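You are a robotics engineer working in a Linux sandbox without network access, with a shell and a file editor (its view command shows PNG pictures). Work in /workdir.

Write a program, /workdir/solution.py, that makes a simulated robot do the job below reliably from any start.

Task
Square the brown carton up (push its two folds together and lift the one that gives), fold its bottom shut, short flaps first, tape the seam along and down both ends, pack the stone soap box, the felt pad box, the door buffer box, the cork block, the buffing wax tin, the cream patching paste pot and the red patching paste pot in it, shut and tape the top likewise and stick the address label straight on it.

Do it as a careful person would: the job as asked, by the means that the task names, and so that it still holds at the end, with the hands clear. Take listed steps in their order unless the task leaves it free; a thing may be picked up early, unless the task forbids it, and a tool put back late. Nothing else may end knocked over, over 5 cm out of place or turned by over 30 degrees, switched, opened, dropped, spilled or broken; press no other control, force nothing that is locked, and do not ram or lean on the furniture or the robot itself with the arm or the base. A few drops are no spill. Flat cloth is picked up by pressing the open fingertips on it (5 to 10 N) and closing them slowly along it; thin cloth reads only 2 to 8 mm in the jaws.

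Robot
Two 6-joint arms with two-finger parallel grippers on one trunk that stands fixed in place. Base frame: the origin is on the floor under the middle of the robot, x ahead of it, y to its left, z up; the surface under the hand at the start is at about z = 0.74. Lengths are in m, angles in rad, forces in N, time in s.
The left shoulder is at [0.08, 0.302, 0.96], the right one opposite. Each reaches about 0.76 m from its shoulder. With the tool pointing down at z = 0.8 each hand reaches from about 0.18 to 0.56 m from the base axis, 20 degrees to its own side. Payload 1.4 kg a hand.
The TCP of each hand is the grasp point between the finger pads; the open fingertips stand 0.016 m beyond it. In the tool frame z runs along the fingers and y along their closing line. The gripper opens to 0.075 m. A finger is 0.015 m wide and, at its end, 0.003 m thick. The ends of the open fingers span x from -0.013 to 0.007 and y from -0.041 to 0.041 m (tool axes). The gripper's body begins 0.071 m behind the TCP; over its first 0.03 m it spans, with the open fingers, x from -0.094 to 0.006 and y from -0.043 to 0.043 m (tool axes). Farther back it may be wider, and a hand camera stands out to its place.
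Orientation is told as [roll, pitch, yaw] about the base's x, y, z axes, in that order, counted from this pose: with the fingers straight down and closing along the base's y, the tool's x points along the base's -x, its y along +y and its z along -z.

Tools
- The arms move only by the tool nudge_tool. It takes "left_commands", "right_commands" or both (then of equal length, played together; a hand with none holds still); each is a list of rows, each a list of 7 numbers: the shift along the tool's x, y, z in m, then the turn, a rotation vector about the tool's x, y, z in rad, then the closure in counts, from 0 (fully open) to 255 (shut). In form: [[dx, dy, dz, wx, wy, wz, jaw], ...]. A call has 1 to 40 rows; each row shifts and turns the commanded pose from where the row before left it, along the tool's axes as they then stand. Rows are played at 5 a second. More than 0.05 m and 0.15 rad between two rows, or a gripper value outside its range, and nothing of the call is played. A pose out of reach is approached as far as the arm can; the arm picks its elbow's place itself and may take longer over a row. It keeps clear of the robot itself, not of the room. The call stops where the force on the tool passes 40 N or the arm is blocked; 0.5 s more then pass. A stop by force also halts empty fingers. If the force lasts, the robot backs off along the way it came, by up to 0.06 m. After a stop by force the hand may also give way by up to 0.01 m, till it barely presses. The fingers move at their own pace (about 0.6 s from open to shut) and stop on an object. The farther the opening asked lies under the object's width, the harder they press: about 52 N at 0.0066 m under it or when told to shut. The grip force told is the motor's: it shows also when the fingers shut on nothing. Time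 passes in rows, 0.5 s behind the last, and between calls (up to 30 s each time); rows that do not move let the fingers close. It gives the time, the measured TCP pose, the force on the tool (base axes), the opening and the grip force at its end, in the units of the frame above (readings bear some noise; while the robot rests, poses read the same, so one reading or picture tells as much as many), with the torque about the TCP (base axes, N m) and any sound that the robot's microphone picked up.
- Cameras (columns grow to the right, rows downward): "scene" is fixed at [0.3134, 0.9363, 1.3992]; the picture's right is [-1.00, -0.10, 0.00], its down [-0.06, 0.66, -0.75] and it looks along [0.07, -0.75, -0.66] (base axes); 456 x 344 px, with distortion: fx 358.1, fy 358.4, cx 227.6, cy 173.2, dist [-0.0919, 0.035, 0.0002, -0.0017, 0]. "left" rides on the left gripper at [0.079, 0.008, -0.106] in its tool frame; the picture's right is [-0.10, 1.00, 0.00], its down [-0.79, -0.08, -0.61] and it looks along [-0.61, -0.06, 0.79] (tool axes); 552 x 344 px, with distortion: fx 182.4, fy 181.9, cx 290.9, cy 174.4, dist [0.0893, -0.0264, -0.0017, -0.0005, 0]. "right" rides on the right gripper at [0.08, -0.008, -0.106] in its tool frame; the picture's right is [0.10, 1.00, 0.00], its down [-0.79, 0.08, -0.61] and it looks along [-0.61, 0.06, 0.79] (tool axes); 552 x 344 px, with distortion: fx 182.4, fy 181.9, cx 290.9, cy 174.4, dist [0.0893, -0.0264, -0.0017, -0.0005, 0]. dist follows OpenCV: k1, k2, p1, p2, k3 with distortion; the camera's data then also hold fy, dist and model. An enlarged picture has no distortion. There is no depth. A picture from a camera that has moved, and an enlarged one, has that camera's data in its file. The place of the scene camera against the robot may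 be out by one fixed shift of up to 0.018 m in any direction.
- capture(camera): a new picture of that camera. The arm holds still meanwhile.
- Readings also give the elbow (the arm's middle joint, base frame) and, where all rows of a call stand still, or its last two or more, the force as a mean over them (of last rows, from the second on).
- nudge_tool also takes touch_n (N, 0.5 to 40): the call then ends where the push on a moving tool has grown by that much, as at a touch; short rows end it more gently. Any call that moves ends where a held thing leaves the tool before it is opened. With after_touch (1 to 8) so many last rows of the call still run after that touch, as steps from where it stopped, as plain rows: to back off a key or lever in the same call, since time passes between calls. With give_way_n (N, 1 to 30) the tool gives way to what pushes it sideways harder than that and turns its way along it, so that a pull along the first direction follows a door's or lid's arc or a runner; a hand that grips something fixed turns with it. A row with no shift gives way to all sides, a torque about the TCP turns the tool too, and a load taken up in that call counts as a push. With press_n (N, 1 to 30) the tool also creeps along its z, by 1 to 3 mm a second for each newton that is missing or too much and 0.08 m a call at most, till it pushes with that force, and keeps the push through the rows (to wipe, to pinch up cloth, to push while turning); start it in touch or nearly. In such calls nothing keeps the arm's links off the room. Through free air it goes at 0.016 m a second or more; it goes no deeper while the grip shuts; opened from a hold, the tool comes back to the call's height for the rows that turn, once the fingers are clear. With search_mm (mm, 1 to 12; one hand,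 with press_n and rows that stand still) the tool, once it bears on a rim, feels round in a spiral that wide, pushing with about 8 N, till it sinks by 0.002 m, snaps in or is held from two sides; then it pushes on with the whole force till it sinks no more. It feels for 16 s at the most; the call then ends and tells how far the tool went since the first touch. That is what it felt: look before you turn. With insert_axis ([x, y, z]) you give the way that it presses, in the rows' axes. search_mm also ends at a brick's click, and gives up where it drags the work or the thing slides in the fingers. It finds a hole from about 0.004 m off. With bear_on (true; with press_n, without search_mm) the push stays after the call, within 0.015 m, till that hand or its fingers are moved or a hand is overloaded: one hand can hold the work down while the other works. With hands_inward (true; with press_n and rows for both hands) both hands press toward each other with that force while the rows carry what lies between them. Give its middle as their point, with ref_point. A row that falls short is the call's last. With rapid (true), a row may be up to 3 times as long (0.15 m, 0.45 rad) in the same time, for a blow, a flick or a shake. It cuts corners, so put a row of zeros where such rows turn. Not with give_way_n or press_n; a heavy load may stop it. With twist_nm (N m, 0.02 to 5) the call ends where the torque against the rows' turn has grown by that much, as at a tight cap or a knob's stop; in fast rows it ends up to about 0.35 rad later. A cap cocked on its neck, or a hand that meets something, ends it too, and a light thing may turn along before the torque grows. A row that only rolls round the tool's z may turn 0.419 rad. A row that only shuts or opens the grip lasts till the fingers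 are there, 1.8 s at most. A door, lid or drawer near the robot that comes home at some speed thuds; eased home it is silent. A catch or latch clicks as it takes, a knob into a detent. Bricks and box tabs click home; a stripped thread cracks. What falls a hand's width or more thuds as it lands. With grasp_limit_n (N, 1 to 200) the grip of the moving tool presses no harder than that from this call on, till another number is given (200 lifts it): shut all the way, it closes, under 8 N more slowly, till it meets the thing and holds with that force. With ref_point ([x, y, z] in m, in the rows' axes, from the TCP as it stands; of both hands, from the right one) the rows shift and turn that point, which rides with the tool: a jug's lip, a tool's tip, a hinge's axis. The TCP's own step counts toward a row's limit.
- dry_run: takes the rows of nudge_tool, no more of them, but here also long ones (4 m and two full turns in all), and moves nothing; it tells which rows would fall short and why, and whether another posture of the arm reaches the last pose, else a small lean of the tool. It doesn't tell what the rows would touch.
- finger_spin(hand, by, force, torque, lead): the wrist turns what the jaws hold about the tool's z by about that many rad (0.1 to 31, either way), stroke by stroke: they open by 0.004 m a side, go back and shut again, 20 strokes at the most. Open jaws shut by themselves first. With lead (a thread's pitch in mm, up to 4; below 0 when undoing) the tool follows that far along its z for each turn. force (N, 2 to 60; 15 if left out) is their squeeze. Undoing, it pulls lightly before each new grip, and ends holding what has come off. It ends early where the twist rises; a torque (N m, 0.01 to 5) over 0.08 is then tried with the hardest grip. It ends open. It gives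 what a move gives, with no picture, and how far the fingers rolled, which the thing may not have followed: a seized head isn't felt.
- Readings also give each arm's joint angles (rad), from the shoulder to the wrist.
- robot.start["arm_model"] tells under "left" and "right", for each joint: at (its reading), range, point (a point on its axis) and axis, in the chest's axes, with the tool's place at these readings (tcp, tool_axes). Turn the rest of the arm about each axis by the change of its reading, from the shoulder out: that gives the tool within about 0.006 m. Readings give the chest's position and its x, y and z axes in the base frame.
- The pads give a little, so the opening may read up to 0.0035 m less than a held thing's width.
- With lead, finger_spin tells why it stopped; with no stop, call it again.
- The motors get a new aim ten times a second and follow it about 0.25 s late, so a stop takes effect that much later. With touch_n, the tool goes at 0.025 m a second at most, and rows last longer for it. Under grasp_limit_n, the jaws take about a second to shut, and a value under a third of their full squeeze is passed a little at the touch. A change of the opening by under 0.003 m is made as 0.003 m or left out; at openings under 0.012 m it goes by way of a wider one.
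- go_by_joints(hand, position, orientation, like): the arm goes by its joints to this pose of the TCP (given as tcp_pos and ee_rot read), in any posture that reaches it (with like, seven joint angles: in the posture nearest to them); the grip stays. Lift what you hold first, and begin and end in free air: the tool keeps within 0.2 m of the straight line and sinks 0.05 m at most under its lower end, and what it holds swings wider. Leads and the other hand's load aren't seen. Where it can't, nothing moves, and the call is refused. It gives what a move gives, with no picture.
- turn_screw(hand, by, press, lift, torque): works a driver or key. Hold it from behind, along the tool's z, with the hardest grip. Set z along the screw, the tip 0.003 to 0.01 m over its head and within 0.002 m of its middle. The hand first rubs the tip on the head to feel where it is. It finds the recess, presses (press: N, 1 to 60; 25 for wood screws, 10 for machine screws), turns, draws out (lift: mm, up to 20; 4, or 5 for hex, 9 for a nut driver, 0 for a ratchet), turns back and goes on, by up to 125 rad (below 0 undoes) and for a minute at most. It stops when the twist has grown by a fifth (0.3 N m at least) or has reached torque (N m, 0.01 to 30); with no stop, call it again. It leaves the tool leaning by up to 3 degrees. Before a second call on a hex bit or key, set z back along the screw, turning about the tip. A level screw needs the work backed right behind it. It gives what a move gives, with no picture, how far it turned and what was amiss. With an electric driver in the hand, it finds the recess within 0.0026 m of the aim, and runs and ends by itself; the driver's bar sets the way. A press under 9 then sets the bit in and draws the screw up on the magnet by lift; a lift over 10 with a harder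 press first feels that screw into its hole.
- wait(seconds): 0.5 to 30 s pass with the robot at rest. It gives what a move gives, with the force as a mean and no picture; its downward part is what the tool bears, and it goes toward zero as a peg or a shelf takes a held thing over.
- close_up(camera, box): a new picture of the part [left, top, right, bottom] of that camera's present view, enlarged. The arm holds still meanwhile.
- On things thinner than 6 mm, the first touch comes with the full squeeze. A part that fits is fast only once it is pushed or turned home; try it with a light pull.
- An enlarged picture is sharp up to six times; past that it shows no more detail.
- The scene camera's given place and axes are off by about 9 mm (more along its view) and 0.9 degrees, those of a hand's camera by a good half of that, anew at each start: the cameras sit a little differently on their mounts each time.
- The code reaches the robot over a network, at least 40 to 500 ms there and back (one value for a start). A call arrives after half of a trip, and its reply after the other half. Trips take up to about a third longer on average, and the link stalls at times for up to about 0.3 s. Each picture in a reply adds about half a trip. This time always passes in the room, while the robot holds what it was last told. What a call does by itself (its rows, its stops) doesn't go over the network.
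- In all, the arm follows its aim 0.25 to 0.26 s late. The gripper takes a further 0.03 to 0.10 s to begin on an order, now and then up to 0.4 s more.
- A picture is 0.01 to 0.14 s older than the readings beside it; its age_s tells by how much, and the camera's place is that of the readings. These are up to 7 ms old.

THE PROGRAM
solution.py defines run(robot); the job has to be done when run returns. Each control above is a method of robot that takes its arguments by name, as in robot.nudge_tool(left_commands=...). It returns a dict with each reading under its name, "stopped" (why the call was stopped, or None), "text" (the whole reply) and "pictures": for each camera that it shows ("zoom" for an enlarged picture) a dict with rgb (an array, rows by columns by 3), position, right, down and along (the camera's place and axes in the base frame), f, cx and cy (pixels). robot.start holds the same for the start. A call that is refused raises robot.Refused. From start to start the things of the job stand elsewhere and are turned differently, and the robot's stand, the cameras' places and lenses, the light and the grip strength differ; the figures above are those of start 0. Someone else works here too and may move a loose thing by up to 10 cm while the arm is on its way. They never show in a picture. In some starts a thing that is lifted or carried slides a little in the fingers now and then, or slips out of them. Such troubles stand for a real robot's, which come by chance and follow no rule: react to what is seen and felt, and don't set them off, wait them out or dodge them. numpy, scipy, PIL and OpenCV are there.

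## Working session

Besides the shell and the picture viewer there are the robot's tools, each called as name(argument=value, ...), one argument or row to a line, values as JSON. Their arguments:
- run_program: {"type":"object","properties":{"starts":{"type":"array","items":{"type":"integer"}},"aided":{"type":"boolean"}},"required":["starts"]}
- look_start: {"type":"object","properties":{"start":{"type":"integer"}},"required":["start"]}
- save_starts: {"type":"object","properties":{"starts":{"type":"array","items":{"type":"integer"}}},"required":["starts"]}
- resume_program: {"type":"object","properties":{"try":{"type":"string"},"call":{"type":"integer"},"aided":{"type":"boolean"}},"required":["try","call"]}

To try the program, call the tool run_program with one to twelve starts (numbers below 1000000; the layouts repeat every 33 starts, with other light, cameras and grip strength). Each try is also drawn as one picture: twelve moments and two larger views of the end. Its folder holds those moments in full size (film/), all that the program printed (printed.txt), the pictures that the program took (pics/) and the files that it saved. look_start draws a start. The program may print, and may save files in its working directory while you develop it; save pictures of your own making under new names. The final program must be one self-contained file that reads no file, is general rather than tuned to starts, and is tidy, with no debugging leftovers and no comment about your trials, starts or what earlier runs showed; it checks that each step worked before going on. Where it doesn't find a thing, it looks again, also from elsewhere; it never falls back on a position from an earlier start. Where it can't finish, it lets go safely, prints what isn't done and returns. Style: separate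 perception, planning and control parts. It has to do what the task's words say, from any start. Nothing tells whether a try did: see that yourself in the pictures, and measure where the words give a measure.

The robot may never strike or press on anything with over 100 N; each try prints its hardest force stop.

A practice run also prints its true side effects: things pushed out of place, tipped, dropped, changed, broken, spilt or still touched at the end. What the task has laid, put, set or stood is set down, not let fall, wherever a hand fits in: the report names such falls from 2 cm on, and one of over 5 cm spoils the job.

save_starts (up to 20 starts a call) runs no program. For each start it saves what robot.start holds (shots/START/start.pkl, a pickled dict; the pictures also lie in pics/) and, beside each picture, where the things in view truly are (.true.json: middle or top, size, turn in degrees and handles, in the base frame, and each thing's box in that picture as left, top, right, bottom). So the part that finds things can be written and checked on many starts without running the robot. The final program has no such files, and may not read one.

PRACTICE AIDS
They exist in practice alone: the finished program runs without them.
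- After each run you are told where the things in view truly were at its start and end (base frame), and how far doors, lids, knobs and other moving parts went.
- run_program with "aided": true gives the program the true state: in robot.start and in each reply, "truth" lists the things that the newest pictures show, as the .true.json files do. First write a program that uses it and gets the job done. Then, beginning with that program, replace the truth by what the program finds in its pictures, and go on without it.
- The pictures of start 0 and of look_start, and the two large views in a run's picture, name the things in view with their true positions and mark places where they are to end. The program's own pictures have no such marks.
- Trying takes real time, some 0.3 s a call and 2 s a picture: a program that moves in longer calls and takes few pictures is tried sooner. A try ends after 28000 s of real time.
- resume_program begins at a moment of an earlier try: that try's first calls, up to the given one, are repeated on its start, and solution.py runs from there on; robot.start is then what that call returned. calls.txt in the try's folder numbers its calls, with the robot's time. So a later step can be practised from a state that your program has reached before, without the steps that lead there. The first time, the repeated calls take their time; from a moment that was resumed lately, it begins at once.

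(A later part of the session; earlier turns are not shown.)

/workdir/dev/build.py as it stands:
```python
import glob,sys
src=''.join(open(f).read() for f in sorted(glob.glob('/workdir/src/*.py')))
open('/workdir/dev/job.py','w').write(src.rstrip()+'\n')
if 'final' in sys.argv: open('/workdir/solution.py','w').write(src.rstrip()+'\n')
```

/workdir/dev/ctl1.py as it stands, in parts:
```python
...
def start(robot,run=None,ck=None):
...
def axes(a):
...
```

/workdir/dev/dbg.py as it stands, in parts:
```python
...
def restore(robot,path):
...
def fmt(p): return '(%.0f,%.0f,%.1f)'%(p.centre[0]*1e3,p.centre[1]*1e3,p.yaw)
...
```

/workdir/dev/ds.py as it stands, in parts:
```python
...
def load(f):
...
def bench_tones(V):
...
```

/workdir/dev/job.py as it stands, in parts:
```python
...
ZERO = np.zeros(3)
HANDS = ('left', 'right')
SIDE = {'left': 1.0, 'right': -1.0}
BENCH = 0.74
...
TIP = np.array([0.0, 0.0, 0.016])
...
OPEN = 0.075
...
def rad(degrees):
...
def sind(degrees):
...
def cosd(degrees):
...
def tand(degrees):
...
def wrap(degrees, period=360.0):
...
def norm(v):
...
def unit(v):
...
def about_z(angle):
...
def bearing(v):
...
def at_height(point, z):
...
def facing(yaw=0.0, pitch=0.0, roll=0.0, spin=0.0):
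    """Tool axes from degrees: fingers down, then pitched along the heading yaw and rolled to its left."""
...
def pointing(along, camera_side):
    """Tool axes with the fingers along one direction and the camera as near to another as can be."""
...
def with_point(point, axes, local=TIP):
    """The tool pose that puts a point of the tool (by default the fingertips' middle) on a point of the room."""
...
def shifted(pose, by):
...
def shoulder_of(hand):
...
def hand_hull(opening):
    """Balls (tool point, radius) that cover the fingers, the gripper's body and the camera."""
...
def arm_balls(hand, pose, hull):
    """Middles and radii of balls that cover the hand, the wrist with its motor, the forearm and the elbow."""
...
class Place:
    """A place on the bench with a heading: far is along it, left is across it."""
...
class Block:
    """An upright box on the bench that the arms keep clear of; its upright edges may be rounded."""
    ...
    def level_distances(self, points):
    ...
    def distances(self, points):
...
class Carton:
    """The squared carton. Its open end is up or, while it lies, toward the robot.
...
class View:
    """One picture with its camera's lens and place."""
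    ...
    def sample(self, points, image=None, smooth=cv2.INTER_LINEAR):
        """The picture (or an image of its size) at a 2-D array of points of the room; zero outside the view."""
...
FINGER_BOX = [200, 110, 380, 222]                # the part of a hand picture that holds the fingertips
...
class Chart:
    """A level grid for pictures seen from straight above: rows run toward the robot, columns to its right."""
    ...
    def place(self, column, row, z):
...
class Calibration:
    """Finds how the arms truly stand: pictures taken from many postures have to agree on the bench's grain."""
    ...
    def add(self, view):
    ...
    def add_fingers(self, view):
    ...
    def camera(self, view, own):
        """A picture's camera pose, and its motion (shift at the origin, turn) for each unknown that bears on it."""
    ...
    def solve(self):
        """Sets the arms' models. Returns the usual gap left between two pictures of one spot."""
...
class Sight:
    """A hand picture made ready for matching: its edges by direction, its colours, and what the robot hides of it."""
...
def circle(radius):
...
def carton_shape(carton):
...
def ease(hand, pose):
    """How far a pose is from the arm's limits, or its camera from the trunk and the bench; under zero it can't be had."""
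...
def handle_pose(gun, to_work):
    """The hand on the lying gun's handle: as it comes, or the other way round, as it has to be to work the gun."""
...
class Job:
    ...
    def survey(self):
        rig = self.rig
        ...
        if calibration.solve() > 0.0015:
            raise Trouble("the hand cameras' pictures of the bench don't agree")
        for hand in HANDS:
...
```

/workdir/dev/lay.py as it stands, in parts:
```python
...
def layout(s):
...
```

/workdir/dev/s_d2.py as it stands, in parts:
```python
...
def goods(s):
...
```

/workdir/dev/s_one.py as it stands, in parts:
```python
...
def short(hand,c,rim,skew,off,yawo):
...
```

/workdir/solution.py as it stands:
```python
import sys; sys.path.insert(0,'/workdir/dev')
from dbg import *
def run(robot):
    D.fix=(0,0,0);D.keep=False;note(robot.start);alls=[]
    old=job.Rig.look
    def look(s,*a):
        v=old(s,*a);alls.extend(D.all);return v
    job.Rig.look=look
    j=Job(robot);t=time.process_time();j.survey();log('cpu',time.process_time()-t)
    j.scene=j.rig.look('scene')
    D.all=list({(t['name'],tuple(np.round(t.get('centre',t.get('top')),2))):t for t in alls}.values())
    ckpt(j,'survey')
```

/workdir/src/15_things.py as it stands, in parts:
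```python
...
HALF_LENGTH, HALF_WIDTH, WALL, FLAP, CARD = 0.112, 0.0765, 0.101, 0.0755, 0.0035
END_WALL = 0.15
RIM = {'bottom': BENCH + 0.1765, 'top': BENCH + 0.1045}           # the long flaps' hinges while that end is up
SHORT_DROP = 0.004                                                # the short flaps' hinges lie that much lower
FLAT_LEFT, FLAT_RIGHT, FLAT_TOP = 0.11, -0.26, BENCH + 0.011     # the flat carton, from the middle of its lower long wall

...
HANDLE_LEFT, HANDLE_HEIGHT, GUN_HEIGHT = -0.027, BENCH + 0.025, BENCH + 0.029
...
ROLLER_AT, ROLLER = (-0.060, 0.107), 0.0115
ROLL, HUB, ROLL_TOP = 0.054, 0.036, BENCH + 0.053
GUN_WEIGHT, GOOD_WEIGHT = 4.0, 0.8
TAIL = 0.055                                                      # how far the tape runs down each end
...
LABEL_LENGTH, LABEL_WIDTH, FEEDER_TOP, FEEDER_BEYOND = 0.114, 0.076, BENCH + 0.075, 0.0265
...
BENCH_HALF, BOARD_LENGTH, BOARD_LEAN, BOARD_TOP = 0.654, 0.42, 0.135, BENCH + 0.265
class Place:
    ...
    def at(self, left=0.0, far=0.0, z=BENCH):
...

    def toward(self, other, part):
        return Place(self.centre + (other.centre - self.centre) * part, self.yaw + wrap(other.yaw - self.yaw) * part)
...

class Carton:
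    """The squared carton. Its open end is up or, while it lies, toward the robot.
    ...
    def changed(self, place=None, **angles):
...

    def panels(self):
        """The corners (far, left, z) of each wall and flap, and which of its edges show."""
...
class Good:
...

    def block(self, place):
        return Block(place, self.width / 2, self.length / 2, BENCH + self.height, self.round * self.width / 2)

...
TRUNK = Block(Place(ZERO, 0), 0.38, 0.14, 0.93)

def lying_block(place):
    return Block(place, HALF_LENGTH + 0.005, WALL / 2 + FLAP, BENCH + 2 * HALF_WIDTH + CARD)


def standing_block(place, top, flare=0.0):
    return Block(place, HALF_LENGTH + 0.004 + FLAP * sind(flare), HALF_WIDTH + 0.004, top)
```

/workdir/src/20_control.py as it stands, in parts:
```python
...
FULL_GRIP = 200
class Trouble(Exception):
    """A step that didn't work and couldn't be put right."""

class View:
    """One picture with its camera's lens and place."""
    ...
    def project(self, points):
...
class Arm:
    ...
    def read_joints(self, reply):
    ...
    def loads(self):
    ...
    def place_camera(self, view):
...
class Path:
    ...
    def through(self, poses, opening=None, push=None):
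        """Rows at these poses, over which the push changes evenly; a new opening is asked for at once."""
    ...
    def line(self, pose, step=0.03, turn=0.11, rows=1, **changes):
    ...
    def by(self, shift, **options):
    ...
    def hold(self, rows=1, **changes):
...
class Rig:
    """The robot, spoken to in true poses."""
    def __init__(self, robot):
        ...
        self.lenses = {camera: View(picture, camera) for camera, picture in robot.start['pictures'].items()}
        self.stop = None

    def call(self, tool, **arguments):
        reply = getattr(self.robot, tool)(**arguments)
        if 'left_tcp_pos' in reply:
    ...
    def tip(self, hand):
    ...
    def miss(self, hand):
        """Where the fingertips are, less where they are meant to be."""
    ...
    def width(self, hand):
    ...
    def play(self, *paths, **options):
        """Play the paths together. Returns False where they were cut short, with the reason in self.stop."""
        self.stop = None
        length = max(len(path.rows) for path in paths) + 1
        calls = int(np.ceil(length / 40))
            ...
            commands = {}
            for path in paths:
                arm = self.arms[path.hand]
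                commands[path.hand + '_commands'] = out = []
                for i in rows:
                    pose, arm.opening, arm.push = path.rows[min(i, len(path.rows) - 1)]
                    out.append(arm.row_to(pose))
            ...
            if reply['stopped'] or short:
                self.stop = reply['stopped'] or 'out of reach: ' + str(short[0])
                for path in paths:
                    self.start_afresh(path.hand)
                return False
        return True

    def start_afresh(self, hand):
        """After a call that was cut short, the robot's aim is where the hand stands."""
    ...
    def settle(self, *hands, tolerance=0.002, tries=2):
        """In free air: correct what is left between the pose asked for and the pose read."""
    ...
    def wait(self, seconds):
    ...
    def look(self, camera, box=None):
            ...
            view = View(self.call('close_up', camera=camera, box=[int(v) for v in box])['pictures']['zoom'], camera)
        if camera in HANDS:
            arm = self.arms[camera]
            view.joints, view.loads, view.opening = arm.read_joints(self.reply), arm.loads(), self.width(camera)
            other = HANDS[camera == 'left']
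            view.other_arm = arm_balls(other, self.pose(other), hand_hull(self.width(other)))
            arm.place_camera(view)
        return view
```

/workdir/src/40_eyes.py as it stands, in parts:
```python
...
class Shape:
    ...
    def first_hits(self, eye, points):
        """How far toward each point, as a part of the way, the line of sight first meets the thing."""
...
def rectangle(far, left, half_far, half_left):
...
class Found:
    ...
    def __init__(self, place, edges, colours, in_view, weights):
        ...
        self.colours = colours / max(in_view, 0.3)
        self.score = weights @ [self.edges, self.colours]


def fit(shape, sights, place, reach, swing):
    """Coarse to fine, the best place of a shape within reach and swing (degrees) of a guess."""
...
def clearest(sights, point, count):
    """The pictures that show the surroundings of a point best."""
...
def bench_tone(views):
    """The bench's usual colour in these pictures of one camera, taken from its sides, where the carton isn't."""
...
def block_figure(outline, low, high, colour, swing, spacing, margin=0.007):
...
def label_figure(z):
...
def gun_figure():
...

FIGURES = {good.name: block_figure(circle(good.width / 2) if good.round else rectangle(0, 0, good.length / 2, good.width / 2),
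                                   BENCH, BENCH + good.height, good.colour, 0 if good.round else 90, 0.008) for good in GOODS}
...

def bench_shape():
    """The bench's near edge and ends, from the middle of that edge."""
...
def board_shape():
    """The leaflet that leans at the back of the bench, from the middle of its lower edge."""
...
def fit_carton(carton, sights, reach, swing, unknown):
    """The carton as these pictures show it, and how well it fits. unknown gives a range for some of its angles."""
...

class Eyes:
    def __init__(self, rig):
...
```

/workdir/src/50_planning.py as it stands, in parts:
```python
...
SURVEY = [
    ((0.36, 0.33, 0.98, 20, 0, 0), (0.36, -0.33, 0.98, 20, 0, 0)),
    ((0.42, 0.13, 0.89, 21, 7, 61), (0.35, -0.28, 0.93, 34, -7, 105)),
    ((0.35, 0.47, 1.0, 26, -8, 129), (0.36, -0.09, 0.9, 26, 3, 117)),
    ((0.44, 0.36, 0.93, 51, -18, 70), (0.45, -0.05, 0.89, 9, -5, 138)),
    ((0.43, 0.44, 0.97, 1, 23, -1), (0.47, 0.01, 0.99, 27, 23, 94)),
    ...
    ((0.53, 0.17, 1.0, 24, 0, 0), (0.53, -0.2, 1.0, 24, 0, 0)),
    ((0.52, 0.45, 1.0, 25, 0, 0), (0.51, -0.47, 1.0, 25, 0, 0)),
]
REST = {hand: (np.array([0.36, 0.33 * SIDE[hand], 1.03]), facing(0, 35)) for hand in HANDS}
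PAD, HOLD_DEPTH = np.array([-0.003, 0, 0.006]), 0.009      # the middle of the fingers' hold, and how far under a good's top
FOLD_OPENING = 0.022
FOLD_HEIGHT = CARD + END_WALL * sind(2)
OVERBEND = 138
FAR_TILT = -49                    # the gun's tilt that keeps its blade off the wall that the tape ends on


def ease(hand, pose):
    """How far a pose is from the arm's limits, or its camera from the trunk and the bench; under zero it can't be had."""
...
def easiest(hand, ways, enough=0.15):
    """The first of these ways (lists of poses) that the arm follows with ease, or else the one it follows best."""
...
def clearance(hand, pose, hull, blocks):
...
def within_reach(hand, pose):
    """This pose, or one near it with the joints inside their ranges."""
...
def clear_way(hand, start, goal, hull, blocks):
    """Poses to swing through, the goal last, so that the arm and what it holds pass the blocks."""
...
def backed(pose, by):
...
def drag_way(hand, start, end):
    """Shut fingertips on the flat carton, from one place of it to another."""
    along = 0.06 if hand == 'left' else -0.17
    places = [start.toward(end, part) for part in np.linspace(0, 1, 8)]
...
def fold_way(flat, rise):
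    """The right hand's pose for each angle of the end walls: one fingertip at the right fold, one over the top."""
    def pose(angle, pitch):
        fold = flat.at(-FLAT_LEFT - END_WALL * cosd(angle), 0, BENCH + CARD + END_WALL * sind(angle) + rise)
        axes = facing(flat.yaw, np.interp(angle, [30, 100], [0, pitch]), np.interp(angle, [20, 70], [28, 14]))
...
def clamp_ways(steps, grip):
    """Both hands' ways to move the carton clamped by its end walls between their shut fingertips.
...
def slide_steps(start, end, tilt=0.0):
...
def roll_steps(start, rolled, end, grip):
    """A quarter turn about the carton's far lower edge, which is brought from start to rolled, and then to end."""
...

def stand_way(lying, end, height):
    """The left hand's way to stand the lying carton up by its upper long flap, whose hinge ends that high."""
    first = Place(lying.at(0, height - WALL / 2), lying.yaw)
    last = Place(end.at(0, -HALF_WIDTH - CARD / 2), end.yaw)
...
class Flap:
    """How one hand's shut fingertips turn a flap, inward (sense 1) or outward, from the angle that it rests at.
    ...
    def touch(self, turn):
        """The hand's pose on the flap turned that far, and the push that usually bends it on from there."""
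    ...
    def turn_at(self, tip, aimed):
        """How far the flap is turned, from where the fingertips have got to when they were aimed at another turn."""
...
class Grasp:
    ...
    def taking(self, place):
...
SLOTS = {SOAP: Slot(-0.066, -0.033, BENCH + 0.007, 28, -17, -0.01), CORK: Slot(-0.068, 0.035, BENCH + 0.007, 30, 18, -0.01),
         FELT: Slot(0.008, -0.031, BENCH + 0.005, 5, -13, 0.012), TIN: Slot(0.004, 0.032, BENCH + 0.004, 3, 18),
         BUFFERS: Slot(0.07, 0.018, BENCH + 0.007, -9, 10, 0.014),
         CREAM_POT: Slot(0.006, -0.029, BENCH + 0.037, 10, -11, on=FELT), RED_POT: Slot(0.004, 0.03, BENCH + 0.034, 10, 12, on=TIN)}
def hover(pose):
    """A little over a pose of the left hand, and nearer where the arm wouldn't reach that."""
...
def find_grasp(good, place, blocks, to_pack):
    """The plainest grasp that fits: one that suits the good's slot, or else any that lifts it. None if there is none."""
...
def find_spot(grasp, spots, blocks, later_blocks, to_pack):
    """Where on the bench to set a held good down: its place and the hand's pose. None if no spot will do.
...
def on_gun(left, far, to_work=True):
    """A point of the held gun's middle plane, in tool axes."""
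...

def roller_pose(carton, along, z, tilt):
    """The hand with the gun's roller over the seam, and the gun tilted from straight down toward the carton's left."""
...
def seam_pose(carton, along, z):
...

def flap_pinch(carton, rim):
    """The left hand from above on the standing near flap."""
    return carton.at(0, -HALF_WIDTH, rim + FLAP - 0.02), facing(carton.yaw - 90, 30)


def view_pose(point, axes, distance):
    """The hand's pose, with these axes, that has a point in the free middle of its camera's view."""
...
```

```bash
cd /workdir/runs; for r in 081 082; do echo "== $r"; sed -n '3,60p' ${r}_start9/solution.py | cut -c1-230; cut -c1-170 ${r}_start9/log.txt | head -40; done; cat ../dev/s_lab.py; grep -n "def full\|def body" -A8 ../dev/s_tape.py | head -30
```

```text
== 081
def run(robot):
    j=restore(robot,'079_start9/ck_laid.pkl');g=rig=j.rig
    D.verbose=True
    c=t_up();top=RIM['top'];e=Place([.44,.07],5)
    j.clamp(slide_steps(c,e),(0,.06),9);j.blocks['carton']=standing_block(e,top+.005)
    t=D.T['address label'];L=Place(t['centre'],t['yaw']+90);log(fmt(L),t,D.T['label feeder'])
    j.blocks['feeder']=Block(Place(L.at(0,.027),L.yaw),.062,.062,.817)
    g.play(j.travel('right',view_pose(L.at(0,0,.815),facing(-25,40),.22)),j.travel('left',view_pose(np.array([.8,0,.83]),facing(-10,60),.3)))
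    g.look('right');g.look('left');g.look('left',[200,60,380,180]);g.look('right',[200,40,380,160])
    ax=pointing(L.far*cosd(40)-Z*sind(40),L.left)
    pose=with_point(L.at(0,-.044,.815),ax)
    g.play(j.travel('right',backed(pose,.045),.04),j.travel('left',REST['left']));g.settle('right')
    g.look('right');zoom(g,L.at(0,-.03,.815),.1);c=t_up();log(fmt(c))
    ckpt(j,'before')
    g.play(g.path('right').line(pose,step=.01));g.settle('right');g.look('right');zoom(g,L.at(0,-.03,.815),.1)
    g.play(g.path('right').hold(6,opening=0),grasp_limit_n=20);g.look('right');zoom(g,L.at(0,-.03,.815),.1)
    g.play(g.path('right').by(Z*.02-L.far*.01,rows=6));g.look('right');zoom(g,L.at(0,-.03,.815),.1);log(D.T['address label'])
    g.play(g.path('right').by(Z*.04-L.far*.02,rows=8));g.look('right');zoom(g,L.at(0,-.03,.84),.12);log(D.T['address label'])
    g.play(g.path('right').by(Z*.06-L.far*.03,rows=8));g.look('right');zoom(g,L.at(0,-.03,.88),.14);log(D.T['address label'])
    ckpt(j,'held')
#395 t=858 clamp L[329,52,811] e[-1,-3,-2] F[0,1,2] w0 R[543,-133,811] e[3,-4,1] F[-1,1,2] w0 btf=90 ftf=90 ltf=92 rtf=90 |[489,27,792] y-40 t90
#396 t=859 settle L[330,54,811] e[-1,-1,-3] F[3,-2,-1] w0 R[542,-130,810] e[2,-1,-1] F[8,0,-1] w0 btf=90 ftf=90 ltf=92 rtf=90 |[489,27,792] y-40 t90
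#397 t=860 settle L[329,55,811] e[-1,0,-2] F[3,-4,-3] w0 R[539,-129,809] e[-1,0,-1] F[8,-1,-3] w0 btf=90 ftf=90 ltf=92 rtf=90 |[489,27,792] y-40 t90
#398 t=862 clamp L[346,39,820] e[4,-6,6] F[-12,10,1] w0 R[526,-116,809] e[-3,3,-1] F[7,-6,-2] w0 btf=90 ftf=90 ltf=92 rtf=90 |[488,28,792] y-40 t90
#399 t=867 clamp L[425,219,877] e[2,0,3] F[-1,-2,-2] w0 R[451,-81,874] e[2,-2,0] F[0,1,-3] w0 btf=90 ftf=90 ltf=92 rtf=90 |[516,78,792] y-86 t90
(632,-543,12.2) {'name': 'address label', 'centre': [0.6315, -0.5431, 0.815], 'size': [0.076, 0.114, 0.0], 'yaw': -77.8, 'tilt': 0, 'foot_top_z': [0.814, 0.816], 'n': 399
#400 t=871 run R[597,-526,933] e[1,1,6] F[-10,3,-2] w0 L[649,24,959] e[-3,-2,11] F[-4,4,1] w0 btf=90 ftf=90 ltf=92 rtf=90 |[516,78,792] y-86 t90
#405 t=874 run R[543,-560,857] e[0,3,3] F[-1,-1,2] w40 L[357,331,1035] e[-3,1,5] F[2,0,1] w0 btf=90 ftf=90 rtf=90
#406 t=875 settle R[543,-561,857] e[0,2,3] F[-4,6,2] w40 btf=90 ftf=90 rtf=90
#407 t=876 settle R[543,-561,852] e[0,2,-2] F[-7,7,1] w40 btf=90 ftf=90 rtf=90
(440,72,4.2)
CKPT before call 409 t 876.4
#410 t=878 run R[577,-552,822] e[0,4,-3] F[-7,6,2] w40 btf=90 ftf=90 rtf=90
#411 t=880 settle R[580,-557,828] e[4,-3,3] F[-3,1,-2] w40 btf=90 ftf=90 rtf=90
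#412 t=880 settle R[577,-557,827] e[1,-2,1] F[3,-2,-1] w40 btf=90 ftf=90 rtf=90
#415 t=884 run R[578,-555,836] e[2,0,11] F[4,-3,0] w0 btf=90 ftf=90 rtf=90
#418 t=887 run R[571,-553,843] e[4,5,-3] F[10,-6,-3] w0 btf=90 ftf=90 rtf=90
{'name': 'address label', 'centre': [0.6294, -0.5371, 0.83], 'size': [0.076, 0.114, 0.0], 'yaw': -77.8, 'tilt': 8, 'foot_top_z': [0.815, 0.844], 'n': 420}
#421 t=890 run R[549,-561,880] e[1,0,-5] F[7,-4,-1] w0 btf=90 ftf=90 rtf=90
{'name': 'address label', 'centre': [0.5996, -0.5478, 0.849], 'size': [0.076, 0.114, 0.0], 'yaw': -77.8, 'tilt': 37, 'foot_top_z': [0.815, 0.882], 'n': 423}
#424 t=892 run R[521,-567,940] e[3,1,-6] F[0,2,-3] w0 btf=90 ftf=90 rtf=90
{'name': 'address label', 'centre': [0.5628, -0.5565, 0.898], 'size': [0.076, 0.114, 0.0], 'yaw': -77.8, 'tilt': 51, 'foot_top_z': [0.855, 0.941], 'n': 426}
CKPT held call 426 t 892.2
== 082
def run(robot):
    j=restore(robot,'081_start9/ck_held.pkl');g=rig=j.rig
    D.verbose=True
    c=Place([.440,.072],4.2);top=RIM['top']+CARD/2
    def lab():
        t=D.T['address label'];p=np.array(t['centre'])-c.centre;log('   label',t['n'],round(p@c.left*1e3),round(p@c.far*1e3),round(wrap(t['yaw']-c.yaw,180),1),t['tilt'],t['foot_top_z'])
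    def hold(angle,tilt,up=0): return with_point(c.at(.057-.102*cosd(angle),-.032,top+up+.102*sind(angle)),pointing(c.left*cosd(tilt)-Z*sind(tilt),-c.far))
    def dab(al,z): return with_point(c.at(al,-.032,top+z),pointing(-Z-c.left*tand(20),c.left))
    j.held['right']=np.array([[0,0,.06,.04],[0,0,.1,.04]])
    g.play(j.travel('right',hold(43,32,.03)),j.travel('left',dab(.11,.08),.04));g.settle(*HANDS)
    g.look('left');g.look('right');zoom(g,c.at(0,0,top),.13);lab()
    g.play(g.path('right').line(hold(43,32,0),rows=5));g.look('left');lab()
    g.play(g.path('right').through([hold(a,32) for a in np.linspace(43,4,12)]));g.look('left');g.look('right');zoom(g,c.at(0,0,top),.13);lab()
    ckpt(j,'laid')
    p=g.path('left').line(dab(.045,.012))
    for al in(.045,.022,0): p.line(dab(al,.008),rows=2).line(dab(al,0),rows=2).hold(3,push=-Z*8).hold(2,push=ZERO).line(dab(al,.008),rows=2)
    g.play(p.line(dab(.02,.008),rows=2).line(dab(.02,0),rows=2).hold(3,push=-Z*8));g.look('left');lab()
    g.play(g.path('right').hold(3,opening=.014).by(Z*.005,rows=2));g.look('left');g.look('right');lab()
    g.play(g.path('right').by(-c.left*.04+Z*.004,rows=8));g.look('left');g.look('right');lab()
    g.play(g.path('right').by(-c.left*.05+Z*.05))
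    p=g.path('left').hold(2,push=ZERO).line(dab(.02,.008),rows=2)
    for al in(-.012,-.03,-.048): p.line(dab(al,.008),rows=2).line(dab(al,0),rows=2).hold(3,push=-Z*8).hold(2,push=ZERO).line(dab(al,.008),rows=2)
    g.play(p.line(dab(.03,.1)));g.look('left');g.look('right');zoom(g,c.at(0,0,top),.13);lab()
    ckpt(j,'stuck')
#427 t=897 run R[408,43,952] e[-2,4,-3] F[-9,-1,0] w0 L[397,185,945] e[-3,0,3] F[-6,2,-3] w40 btf=90 ftf=90 ltf=92 rtf=90 |[516,78,792] y-86 t90
#428 t=898 settle L[400,185,943] e[0,0,2] F[-6,1,-2] w40 R[410,39,954] e[0,1,0] F[-10,-2,-1] w0 btf=90 ftf=90 ltf=92 rtf=90 |[516,78,792] y-86 t90
   label 431 13 -34 0.0 45 [0.877, 0.955]
#432 t=900 run R[409,39,923] e[-1,0,-1] F[0,0,3] w0 btf=90 ftf=90 ltf=92 rtf=90 |[516,78,792] y-86 t90
   label 433 13 -34 0.0 45 [0.846, 0.924]
#434 t=904 run R[413,12,865] e[1,1,3] F[1,1,2] w0 btf=90 ftf=90 ltf=92 rtf=90 |[516,78,792] y-86 t90
   label 437 -2 -33 0.0 2 [0.845, 0.867]
CKPT laid call 437 t 903.6
#439 t=914 run L[407,95,863] e[0,0,2] F[1,-1,12] w40 btf=90 ftf=90 ltf=92 rtf=90 |[516,78,792] y-86 t90
   label 440 -2 -34 0.0 0 [0.845, 0.866]
#441 t=916 run R[408,9,863] e[-5,-2,-4] F[0,1,-3] w14 btf=90 ftf=90 ltf=92 rtf=90 |[516,78,792] y-86 t90
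   label 443 -4 -34 0.0 0 [0.845, 0.856]
#444 t=919 run R[414,-30,866] e[-2,-1,-5] F[7,3,-2] w14 btf=90 ftf=90 ltf=92 rtf=90 |[516,78,792] y-86 t90
   label 446 -5 -34 0.0 0 [0.845, 0.846]
#447 t=921 run R[420,-80,918] e[1,-2,-2] F[0,1,-3] w14 btf=90 ftf=90 ltf=92 rtf=90 |[516,78,792] y-86 t90
#449 t=931 run L[404,104,964] e[-2,-1,3] F[-1,0,-2] w40 btf=90 ftf=90 ltf=92 rtf=90 |[516,78,792] y-86 t90
   label 452 -5 -34 0.0 0 [0.845, 0.845]
CKPT stuck call 452 t 930.8
from dbg import *
from s_tape import full,body
import glob
def truth(s):
    o={}
    for f in glob.glob(f'/workdir/shots/{s}/pics/*.true.json'):
        d=json.load(open(f));d=d if isinstance(d,list) else d.get('things',d)
        for t in d:o[t['name']]=t
    return o
L={}
for s in range(33):
    T=truth(s)
    l=T.get('address label');f=T.get('label feeder');g=T.get('red tape gun')
    if l is None: print(s,'no label',f and f['centre']);continue
    L[s]=Place(l['centre'],l['yaw']+90)
    if __name__=='__main__':
        o=''
        for tilt in(10,25,40,55):
            for side in(1,-1):
                p=L[s];ax=pointing(p.far*cosd(tilt)-Z*sind(tilt),p.left*side)
                ms=[]
                for b in(0,.04):
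                    pose=backed(with_point(p.at(0,-.04,.815),ax),b);m,r=full('right',pose,hand_hull(.03))
                    ms.append(min(ease('right',pose),10*body(m[:-2],r[:-2]),10*(m[:,2]-r-BENCH).min()))
                o+=' %5.2f'%min(ms)
            o+=' |'
        print('%2d'%s,fmt(p),o,g and (g['centre'][:2],g['yaw']))
13:def full(hand,p,hull):
14-    m,r=arm_balls(hand,p,hull);pv=chain(hand,solve_arm(hand,p)[0])[0]
15-    return np.vstack([m,(pv[1]+pv[2]*3)/4,(pv[1]+pv[2])/2,pv[1]]),np.r_[r,.045,.045,.06]
16:def body(m,r):
17-    m,r=m[:-3],r[:-3]
18-    d=np.stack([m[:,0]-.14,np.abs(m[:,1])-.38,m[:,2]-.93],1);a=np.linalg.norm(np.maximum(d,0),axis=1)+np.minimum(d.max(1),0)-r
19-    b=np.hypot(m[:,0]+.03,m[:,1])-.06-r
20-    return min(a.min(),b.min())
21-H22=hand_hull(.022)
22-def path(top): 
23-    h=.114+.0115
24-    return [(-h,top-.055,0),(-h,top,0),(-.05,top+.011,-5),(.05,top+.011,-25),(.11,top+.011,-42),(h,top-.055,-42)]
```

```bash
cd /workdir/dev; cat > t.py <<'E'
from lay import *
out={}
for s in range(33):
    T,c,a=layout(s);st=pickle.load(open(f'/workdir/shots/{s}/start.pkl','rb'));v=View(st['pictures']['scene'],'scene');g=T.get('red tape gun')
    print(s,v.position.round(2),g and g['centre'][:2],end=' | ')
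    if s%3==2: print()
E
python3 t.py
```

```text
0 [0.31 0.94 1.4 ] [0.454, -0.219] | 1 [-0.16  1.41  1.71] None | 2 [-0.06  0.99  1.69] [0.504, -0.269] | 
3 [ 0.24 -0.61  1.68] None | 4 [-0.09  1.47  1.75] None | 5 [ 0.09 -0.68  1.57] None | 
6 [ 0.28 -0.62  1.63] None | 7 [ 0.29 -0.64  1.61] None | 8 [ 0.18 -0.73  1.51] None | 
9 [ 0.18 -0.79  1.54] None | 10 [ 0.31 -0.71  1.43] None | 11 [0.07 0.93 1.78] [0.504, -0.219] | 
12 [ 0.17 -0.68  1.52] None | 13 [-0.06  1.17  2.06] None | 14 [ 0.11 -0.81  1.5 ] None | 
15 [ 0.4  -0.8   1.51] None | 16 [-0.63 -0.83  1.99] None | 17 [0.06 0.06 1.84] [0.454, -0.319] | 
18 [0.25 0.85 1.36] None | 19 [0.22 0.6  1.69] [0.454, -0.269] | 20 [-0.31  1.3   1.84] None | 
21 [0.28 0.69 1.6 ] [0.454, -0.219] | 22 [0.25 0.97 1.4 ] [0.454, -0.169] | 23 [ 0.16 -0.69  1.92] None | 
24 [ 0.27 -0.6   1.64] None | 25 [0.19 0.99 1.7 ] None | 26 [0.3  0.74 1.64] None | 
27 [ 0.07 -0.06  1.84] None | 28 [0.09 0.99 1.69] None | 29 [-0.11  0.9   1.76] [0.454, -0.169] | 
30 [-0.24  1.09  2.08] [0.454, -0.269] | 31 [-0.22  1.42  1.83] None | 32 [ 0.06 -0.5   1.69] [0.404, -0.269] | 
```

```bash
cd /workdir/dev; cat > s_gun.py <<'E'
from lay import *
GUN={1:(.454,-.219),3:(.454,-.369),4:(.454,-.269),5:(.454,-.269),6:(.404,-.319),7:(.504,-.269),8:(.504,-.269),9:(.504,-.369),10:(.554,-.219)}
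def world(s):
    T,c,a=layout(s);lb=T['address label'];L=Place(lb['centre'],lb['yaw']+90);g=T.get('red tape gun')
    g=g['centre'][:2] if g else GUN.get(s) or (.454,round((L.centre[1]+.19+.219)/.05)*.05-.219)
    gun=Place(Place(g,7).at(.008,.033),7);bench=Place(gun.centre+[-.243,.255,0],0)
    return L,gun,bench
def outline(gun):
    return np.array([gun.at(*p) for p in [*circle(ROLL)[::2],(-.071,.118),(-.048,.118),(-.071,.06),(-.015,-.19),(-.039,-.19),(-.015,-.12),(-.039,-.12),(-.045,-.06)]])
if __name__=='__main__':
  OK=[]
  for x in np.arange(.24,.66,.015):
    for y in np.arange(-.68,-.25,.015):
        for yaw in range(-150,151,10):
            g=Place([x,y],yaw)
            if outline(g)[:,1].max()>-.20: continue
            m=min(ease('right',shifted(handle_pose(g,w),Z*u)) for w in(0,1) for u in(0,.06))
            if m>.08: OK.append((g,m,outline(g),[arm_balls('right',handle_pose(g,w),hand_hull(.065)) for w in(0,1)]))
  print(len(OK))
  for s in range(33):
    L,gun,bench=world(s);F=Block(Place(L.at(0,FEEDER_BEYOND-.012),L.yaw),.06,.073,FEEDER_TOP);o=''
    for lim in(-.29,-.21):
        good=[(g,m) for g,m,ol,B in OK if ol[:,1].max()<lim and F.level_distances(ol).min()>.012 and g.centre[0]>bench.centre[0]+.04 and g.centre[1]>bench.centre[1]-.61 and min((F.distances(b)-r).min() for b,r in B)>.003]
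        best=max(good,key=lambda t:t[1]) if good else None
        o+=' | %4d %s'%(len(good),best and '%s %.2f'%(fmt(best[0]),best[1]))
    print(s,fmt(L),'x0 %.2f'%bench.centre[0],o)
E
python3 s_gun.py
```

```text
5245
0 (481,-379,-18.0) x0 0.24  |  553 (300,-500,-110.0) 0.67 |  828 (330,-455,-100.0) 0.67
1 (510,-365,0.0) x0 0.24  |  822 (300,-500,-110.0) 0.67 | 1217 (330,-455,-100.0) 0.67
2 (536,-450,27.0) x0 0.29  |  430 (345,-395,50.0) 0.64 |  711 (345,-410,-90.0) 0.67
3 (395,-518,-6.0) x0 0.24  |  209 (285,-410,40.0) 0.66 |  377 (315,-320,60.0) 0.67
4 (568,-445,-16.0) x0 0.24  | 1396 (300,-500,-110.0) 0.67 | 2121 (330,-455,-100.0) 0.67
5 (530,-453,-13.0) x0 0.24  | 1012 (300,-500,-110.0) 0.67 | 1594 (330,-455,-100.0) 0.67
6 (404,-479,-11.0) x0 0.19  |  527 (255,-530,-120.0) 0.66 |  838 (255,-530,-120.0) 0.66
7 (445,-470,8.0) x0 0.29  |   53 (345,-575,30.0) 0.61 |   78 (345,-575,30.0) 0.61
8 (580,-426,-28.0) x0 0.29  |  842 (345,-395,50.0) 0.64 | 1298 (345,-410,-90.0) 0.67
9 (611,-557,11.0) x0 0.29  | 1549 (345,-395,50.0) 0.64 | 2316 (345,-410,-90.0) 0.67
10 (541,-383,-38.0) x0 0.34  |  184 (390,-530,40.0) 0.61 |  266 (390,-410,-90.0) 0.65
11 (443,-379,-16.0) x0 0.29  |  208 (375,-515,40.0) 0.61 |  210 (375,-515,40.0) 0.61
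12 (560,-415,0.0) x0 0.24  |  997 (300,-500,-110.0) 0.67 | 1674 (330,-455,-100.0) 0.67
13 (383,-507,27.0) x0 0.24  |  141 (285,-605,20.0) 0.62 |  294 (300,-335,60.0) 0.62
14 (510,-506,-19.0) x0 0.24  | 1012 (300,-500,-110.0) 0.67 | 1592 (330,-455,-100.0) 0.67
15 (518,-518,-4.0) x0 0.24  | 1116 (300,-500,-110.0) 0.67 | 1716 (330,-455,-100.0) 0.67
16 (517,-384,8.0) x0 0.24  |  771 (300,-500,-110.0) 0.67 | 1223 (330,-455,-100.0) 0.67
17 (498,-498,-15.0) x0 0.24  |  862 (300,-500,-110.0) 0.67 | 1375 (330,-455,-100.0) 0.67
18 (620,-412,35.0) x0 0.24  | 1431 (300,-500,-110.0) 0.67 | 2303 (330,-455,-100.0) 0.67
19 (454,-463,-16.0) x0 0.24  |  345 (300,-500,-110.0) 0.67 |  632 (300,-500,-110.0) 0.67
20 (562,-443,-35.0) x0 0.24  | 1328 (300,-500,-110.0) 0.67 | 1993 (330,-455,-100.0) 0.67
21 (407,-399,-13.0) x0 0.24  |  242 (300,-500,30.0) 0.64 |  266 (300,-500,30.0) 0.64
22 (389,-346,-38.0) x0 0.24  |  189 (300,-500,30.0) 0.64 |  227 (300,-500,30.0) 0.64
23 (560,-365,0.0) x0 0.24  |  603 (300,-500,-110.0) 0.67 | 1223 (330,-455,-100.0) 0.67
24 (514,-439,18.0) x0 0.24  |  856 (300,-500,-110.0) 0.67 | 1331 (330,-455,-100.0) 0.67
25 (421,-534,-2.0) x0 0.24  |  292 (300,-425,40.0) 0.66 |  587 (315,-320,60.0) 0.67
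26 (669,-354,16.0) x0 0.24  | 1049 (300,-500,-110.0) 0.67 | 2089 (330,-455,-100.0) 0.67
27 (500,-427,7.0) x0 0.24  |  486 (300,-500,-110.0) 0.67 |  911 (330,-455,-100.0) 0.67
28 (572,-505,12.0) x0 0.24  | 1732 (300,-500,-110.0) 0.67 | 2501 (330,-455,-100.0) 0.67
29 (461,-348,-9.0) x0 0.24  |  272 (300,-500,-110.0) 0.67 |  436 (330,-455,-100.0) 0.67
30 (430,-423,-9.0) x0 0.24  |  385 (285,-500,-110.0) 0.65 |  509 (315,-320,60.0) 0.67
31 (411,-415,19.0) x0 0.24  |  197 (315,-530,30.0) 0.63 |  245 (315,-530,30.0) 0.63
32 (447,-459,23.0) x0 0.19  |  651 (240,-485,20.0) 0.68 | 1035 (240,-485,20.0) 0.68
```

```bash
cd /workdir/dev; cat > s_look.py <<'E'
from ds import *
from s_tape import full,body
import copy
j=restore(None,'033_start9/ck_survey.pkl')
v,_=pickle.load(open(glob.glob('/workdir/runs/073_start9/v/172_l*.pkl')[0],'rb'))
v.other_arm=(np.array([[0,0,-5.]]),np.array([.01]));s,t=j.rig.arms['left'].mount;v.tool=v.position-v.axes@t.T@s,v.axes@t.T
clear=Sight(v,np.zeros(3,np.float32)).clear
C=[Carton(Place([.46,.07],0),'bottom',True),Carton(Place([.42,0],14),'bottom',False),Carton(Place([.44,-.03],52),'bottom',False,left=90,right=90,far=52,near=52),Carton(Place([.425,.03],25),'top',False,left=-50,right=-50),Carton(Place([.44,-.03],52),'top',False,left=90,right=90,far=90,near=90)]
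PT=[np.array([p for p,d in carton_shape(c).edges])@about_z(rad(c.place.yaw)).T for c in C]
R=[]
for yaw in(-20,-35,-50,-65,-80):
  for pitch in(0,10,20,30,40):
    for d in(.36,.4,.44,.48):
      for off in(10,16,22):
        fr=[];m=9
        for c,P in zip(C,PT):
            mid=c.place.at(0,0,(P[:,2].max()+BENCH)/2)
            pose=with_point(mid,facing(yaw,pitch),CAMERA+d*np.array([-sind(off),0,cosd(off)]));m=min(m,ease('left',pose))
            w=copy.copy(v);w.position,w.axes=pose[0]+pose[1]@s,pose[1]@t
            fr.append(w.sample((P+at_height(c.place.centre,0))[None],clear).mean())
        if m>.1: R.append((min(fr),yaw,pitch,d,off,m,pose[0].round(2)))
R.sort(key=lambda r:-r[0])
seen=set()
for r in R:
    if (r[1],r[2]) not in seen: seen.add((r[1],r[2]));print('%.2f yaw %d pitch %d d %.2f off %d m %.2f'%r[:6],r[6])
E
python3 s_look.py
```

```text
0.96 yaw -20 pitch 40 d 0.48 off 16 m 0.13 [0.19 0.06 1.03]
0.96 yaw -50 pitch 40 d 0.48 off 16 m 0.26 [0.27 0.18 1.03]
0.94 yaw -35 pitch 40 d 0.48 off 16 m 0.30 [0.22 0.12 1.03]
0.94 yaw -80 pitch 40 d 0.40 off 22 m 0.22 [0.4  0.19 0.95]
0.94 yaw -50 pitch 30 d 0.48 off 22 m 0.12 [0.28 0.17 1.04]
0.93 yaw -65 pitch 40 d 0.44 off 16 m 0.25 [0.34 0.18 1.01]
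0.93 yaw -80 pitch 30 d 0.36 off 22 m 0.24 [0.41 0.13 0.96]
0.92 yaw -20 pitch 30 d 0.44 off 22 m 0.20 [0.23 0.05 1.01]
0.91 yaw -35 pitch 30 d 0.48 off 22 m 0.15 [0.23 0.12 1.04]
0.90 yaw -65 pitch 30 d 0.44 off 22 m 0.15 [0.35 0.17 1.01]
0.90 yaw -50 pitch 20 d 0.36 off 22 m 0.21 [0.36 0.07 0.99]
0.89 yaw -20 pitch 20 d 0.36 off 22 m 0.17 [0.32 0.01 0.99]
0.88 yaw -35 pitch 20 d 0.40 off 22 m 0.10 [0.31 0.06 1.02]
0.86 yaw -65 pitch 20 d 0.36 off 22 m 0.14 [0.39 0.09 0.99]
```

```bash
cd /workdir; cp -r src tmp/src_before_flow; python3 - <<'E'
def sub(p,*pairs):
    s=open(p).read()
    for a,b in zip(pairs[::2],pairs[1::2]):
        assert s.count(a)==1,(p,a,s.count(a))
        s=s.replace(a,b)
    open(p,'w').write(s)
# ---------------- things
sub('src/15_things.py',
'''    def toward(self, other, part):''','''    def moved(self, left=0.0, far=0.0):
        return Place(self.at(left, far), self.yaw)

    def near(self, other, distance, degrees, period=360):
        return norm(other.centre - self.centre) < distance and abs(wrap(other.yaw - self.yaw, period)) < degrees

    def toward(self, other, part):''',
'''class Carton:''','''class Board(Block):
    """The leaflet: its face leans back from its lower edge."""

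    def __init__(self, edge):
        super().__init__(edge.moved(0, 0.095), BOARD_LENGTH / 2, 0.1, BOARD_TOP)
        self.front = min(edge.at(side * BOARD_LENGTH / 2)[0] for side in (-1, 1))

    def distances(self, points):
        back = np.interp(points[..., 2:], [BENCH, BOARD_TOP], [0, 0.85 * BOARD_LEAN])
        return super().distances(points - self.place.far * back)


class Carton:''',
'''    def panels(self):''','''    def block(self):
        if self.lying:
            return Block(self.place, HALF_LENGTH + 0.005, WALL / 2 + FLAP, BENCH + 2 * HALF_WIDTH + CARD)
        flaps = [self.angles[name] for name in SHORT_FLAPS + LONG_FLAPS]
        return Block(self.place, HALF_LENGTH + 0.004 + FLAP * sind(max(0, -min(flaps))), HALF_WIDTH + 0.004,
                     RIM[self.end] + CARD + FLAP * max(0, *cosd(flaps)))

    def panels(self):''',
'''END_WALL = 0.15
''','''END_WALL = 0.15
SHORT_FLAPS, LONG_FLAPS = ('left', 'right'), ('far', 'near')
''',
'''FLAT_LEFT, FLAT_RIGHT, FLAT_TOP = 0.11, -0.26, BENCH + 0.011     # the flat carton, from the middle of its lower long wall''',
'''FLAT_HALF, FLAT_TOP = 0.185, BENCH + 0.011                        # the flat carton
FLAT_WALL = 0.075                                                 # how far left of its middle is that of its lower long wall''',
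'''def lying_block(place):
    return Block(place, HALF_LENGTH + 0.005, WALL / 2 + FLAP, BENCH + 2 * HALF_WIDTH + CARD)


def standing_block(place, top, flare=0.0):
    return Block(place, HALF_LENGTH + 0.004 + FLAP * sind(flare), HALF_WIDTH + 0.004, top)
''','''def block_of(thing, place):
    """The block that a good, the 'flat' carton, the 'gun' or the 'label' on its feeder takes up."""
    if thing == 'flat':
        return Block(place, FLAT_HALF, WALL / 2 + FLAP, FLAT_TOP - 0.003)
    if thing == 'gun':
        return Block(place.moved(-0.008, -0.036), 0.063, 0.154, ROLL_TOP + 0.005, 0.03)
    if thing == 'label':
        return Block(place.moved(0, FEEDER_BEYOND - 0.012), 0.06, 0.073, FEEDER_TOP)
    return thing.block(place)
''',
'''    def block(self, place):
        return Block(place, self.width''','''    def __str__(self):
        return self.name

    def block(self, place):
        return Block(place, self.width''')
# ---------------- control
sub('src/20_control.py',
'''class View:''','''class Stopped(Trouble):
    """A move that was cut short."""


class Dropped(Stopped):
    """The held thing has left the hand."""


class View:''',
'''        """Play the paths together. Returns False where they were cut short, with the reason in self.stop."""
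        self.stop = None
''','''        """Play the paths together. Raises Stopped where they are cut short."""
''',
'''                self.stop = reply['stopped'] or 'out of reach: ' + str(short[0])
                for path in paths:
                    self.start_afresh(path.hand)
                return False
        return True
''','''                for path in paths:
                    self.start_afresh(path.hand)
                reason = reply['stopped'] or f'out of reach: {short[0]}'
                raise (Dropped if 'left the tool' in reason else Stopped)(reason)
''',
'''        self.stop = None

    def call''','''
    def call''',
'''        if camera in HANDS:
            arm = self.arms[camera]
            view.joints, view.loads, view.opening = arm.read_joints(self.reply), arm.loads(), self.width(camera)
            other = HANDS[camera == 'left']
            view.other_arm = arm_balls(other, self.pose(other), hand_hull(self.width(other)))
            arm.place_camera(view)
        return view
''','''        return self.placed(view) if camera in HANDS else view

    def placed(self, view):
        """A hand camera's view, given the place that this camera truly has now."""
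        hand, other = view.camera, HANDS[view.camera == 'left']
        arm = self.arms[hand]
        view.joints, view.loads, view.opening = arm.read_joints(self.reply), arm.loads(), self.width(hand)
        view.other_arm = arm_balls(other, self.pose(other), hand_hull(self.width(other)))
        arm.place_camera(view)
        return view
''')
# ---------------- eyes
s=open('src/40_eyes.py').read()
i=s.index("FIGURES = {good.name");k=s.index("def bench_shape")
s=s[:i]+'''FIGURES = {good: block_figure(circle(good.width / 2) if good.round else rectangle(0, 0, good.length / 2, good.width / 2),
                              BENCH, BENCH + good.height, good.colour, 0 if good.round else 90, 0.008) for good in GOODS}
FIGURES['flat'] = block_figure(rectangle(0, 0, WALL / 2 + FLAP, FLAT_HALF), BENCH + 0.003, BENCH + 0.007, 'card', 60, 0.02, 0.012)
FIGURES['gun'], FIGURES['label'] = gun_figure(), label_figure(FEEDER_TOP)


def find_things(things, sights, known):
    """The places of those things that these pictures show, the best fits first and none where another one is."""
    candidates = []
    for thing in things:
        if thing == 'flat':
            chart = Chart((0.1, 0.85), (-0.45, 0.55), 0.006)
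        else:
            chart = Chart((0.18, 0.86), (-0.25, 0.72) if thing in GOODS else (-0.75, 0.05), 0.004)
        candidates += [(thing, found) for found in FIGURES[thing].candidates(sights, chart, 0, 2 if thing == 'flat' else 6)]
    places = {}
    for thing, found in sorted(candidates, key=lambda candidate: -candidate[1].score):
        if thing not in places and found.sure and all(norm(found.place.centre - other.centre) > 0.03
                                                      for other in [*known, *places.values()]):
            places[thing] = found.place
    return places


'''+s[k:]
i=s.index("class Eyes:")
s=s[:i]+'''def find_bench(sights):
    marks = (0.22, 0.45), (0.22, 0.25), (0.22, -0.35), (0.45, 0.65), (0.45, -0.65)
    return fit(bench_shape(), [sight for mark in marks for sight in clearest(sights, at_height(mark, BENCH), 2)],
               Place((0.26, 0), 0), 0.13, 4)


def find_board(sights):
    return fit(board_shape(), clearest(sights, np.array([0.75, 0, BENCH]), 5), Place((0.72, 0), 0), 0.22, 20)


def tape_cover(carton, sights):
    """How much of the seam, and of the strips down the left and the right end, shows as tape."""
    place, shape, top = carton.place, carton_shape(carton), RIM[carton.end] + CARD / 2
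    end = HALF_LENGTH + CARD
    strips = [[(far, left, top + 0.002) for left in np.linspace(-0.1, 0.1, 21) for far in (-0.009, 0.009)]]
    strips += [[(far, side * end, top - down) for down in np.linspace(0.01, 0.03, 5) for far in (-0.008, 0.008)] for side in (1, -1)]
    covers = []
    for strip in map(np.array, strips):
        points, best = at_height(place.centre, 0) + strip @ about_z(rad(place.yaw)).T, np.zeros(len(strip))
        for sight in sights:
            eye = about_z(-rad(place.yaw)) @ (sight.view.position - at_height(place.centre, 0))
            likeness = sight.view.sample(points[None], sight.likeness('orange'))[0] / 255
            best = np.maximum(best, likeness * (shape.first_hits(eye, strip) > 0.99))
        covers.append(float(np.mean(best > 0.3)))
    return covers


class Eyes:
    """The hand cameras, and the bench's colour as each of them sees it."""

    def __init__(self, rig, views):
        self.rig = rig
        self.bench_tones = {hand: bench_tone([view for view in views if view.camera == hand]) for hand in HANDS}

    def sight_of(self, view):
        return Sight(view, self.bench_tones[view.camera])

    def look(self, hand, middle=None, radius=0.0):
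        """A new picture, or one enlarged on a ball."""
        if middle is None:
            return self.sight_of(self.rig.look(hand))
        view = self.rig.placed(self.rig.lenses[hand])
        pixels = view.project(middle + radius * np.vstack([view.axes.T[:2], -view.axes.T[:2]]))
        size = np.array(view.rgb.shape[1::-1])
        return self.sight_of(self.rig.look(hand, [*np.clip(pixels.min(0), 0, size - 80), *np.clip(pixels.max(0), 80, size)]))

'''
s=s.replace("        self.score = weights @ [self.edges, self.colours]\n","        self.score = weights @ [self.edges, self.colours]\n        self.sure = self.score > 0.72 and in_view > 0.45\n")
open('src/40_eyes.py','w').write(s)
# ---------------- planning
sub('src/50_planning.py',
'''    ((0.52, 0.45, 1.0, 25, 0, 0), (0.51, -0.47, 1.0, 25, 0, 0)),
]
REST = {hand: (np.array([0.36, 0.33 * SIDE[hand], 1.03]), facing(0, 35)) for hand in HANDS}
''','''    ((0.52, 0.45, 1.0, 25, 0, 0), (0.51, -0.47, 1.0, 25, 0, 0)),
]
REST = {hand: (np.array([0.29, 0.2 * SIDE[hand], 1.03]), facing(-52 * SIDE[hand], 38)) for hand in HANDS}    # facing the carton
ASIDE = {hand: (np.array([0.36, 0.33 * SIDE[hand], 1.03]), facing(0, 35)) for hand in HANDS}
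''',
'''def ease(hand, pose):''','''class Stations:
    """Where the carton stands for each step: in reach of both arms, between the bench's edge and the leaflet."""

    def __init__(self, bench, front):
        edge = bench.centre[0]
        out, back = np.clip(edge - 0.3, 0, 0.03), np.clip(0.61 - front, 0, 0.03)
        self.flat = Place((0.46 - back, -0.015), 0)
        self.fold = Place((0.42 + out, 0), 14)
        self.tape = Place((0.45 + out - back / 2, -0.03), 52)
        self.rolls = [Place((max(x, edge + 0.04), 0), 0) for x in (0.37, 0.39)]
        self.pack = Place((0.425 + out, 0.03), 25)
        self.label = Place((0.44 + out, 0.07), 5)
        self.room = Block(Place((0.45, 0.005), 0), 0.24, 0.3, RIM['top'] + FLAP)
        spots = [at_height((x, y), BENCH) for x in np.arange(0.36, 0.62, 0.02) for y in np.arange(0.26, 0.64, 0.02)]
        self.spots = sorted((spot for spot in spots if on_bench(bench, spot) > 0.05), key=lambda spot: norm(spot[:2] - (0.42, 0.36)))


def on_bench(bench, point):
    """How far a point lies inside the bench's near edge and its ends."""
    return min((point - bench.centre) @ bench.far, BENCH_HALF - abs((point - bench.centre) @ bench.left))


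def ease(hand, pose):''',
"along = 0.06 if hand == 'left' else -0.17","along = 0.135 if hand == 'left' else -0.095",
"fold = flat.at(-FLAT_LEFT - END_WALL * cosd(angle), 0,","fold = flat.at(END_WALL * (1 - cosd(angle)) - FLAT_HALF, 0,",
'''def stand_way(lying, end, height):
    """The left hand's way to stand the lying carton up by its upper long flap, whose hinge ends that high."""
''','''def stand_way(lying, end):
    """The left hand's way to stand the lying carton up by its upper long flap."""
    height = RIM['bottom'] - BENCH
''',
'''def roller_pose(''','''def gun_hull(to_work):
    balls = [(*point, 0.026) for point in circle(0.029)[::3]] + [(-0.045, 0.06, 0.022), (-0.057, 0.1, 0.02), (HANDLE_LEFT, -0.178, 0.014)]
    return np.array([(*on_gun(left, far, to_work), radius) for left, far, radius in balls])


def find_gun_spot(bench, blocks):
    """A place right of the work where the gun lies so that the hand can take it either way round. None if there is none."""
    outline = [*circle(ROLL)[::2], (-0.071, 0.118), (-0.048, 0.118), (-0.071, 0.06), (-0.045, -0.06), (-0.039, -0.12),
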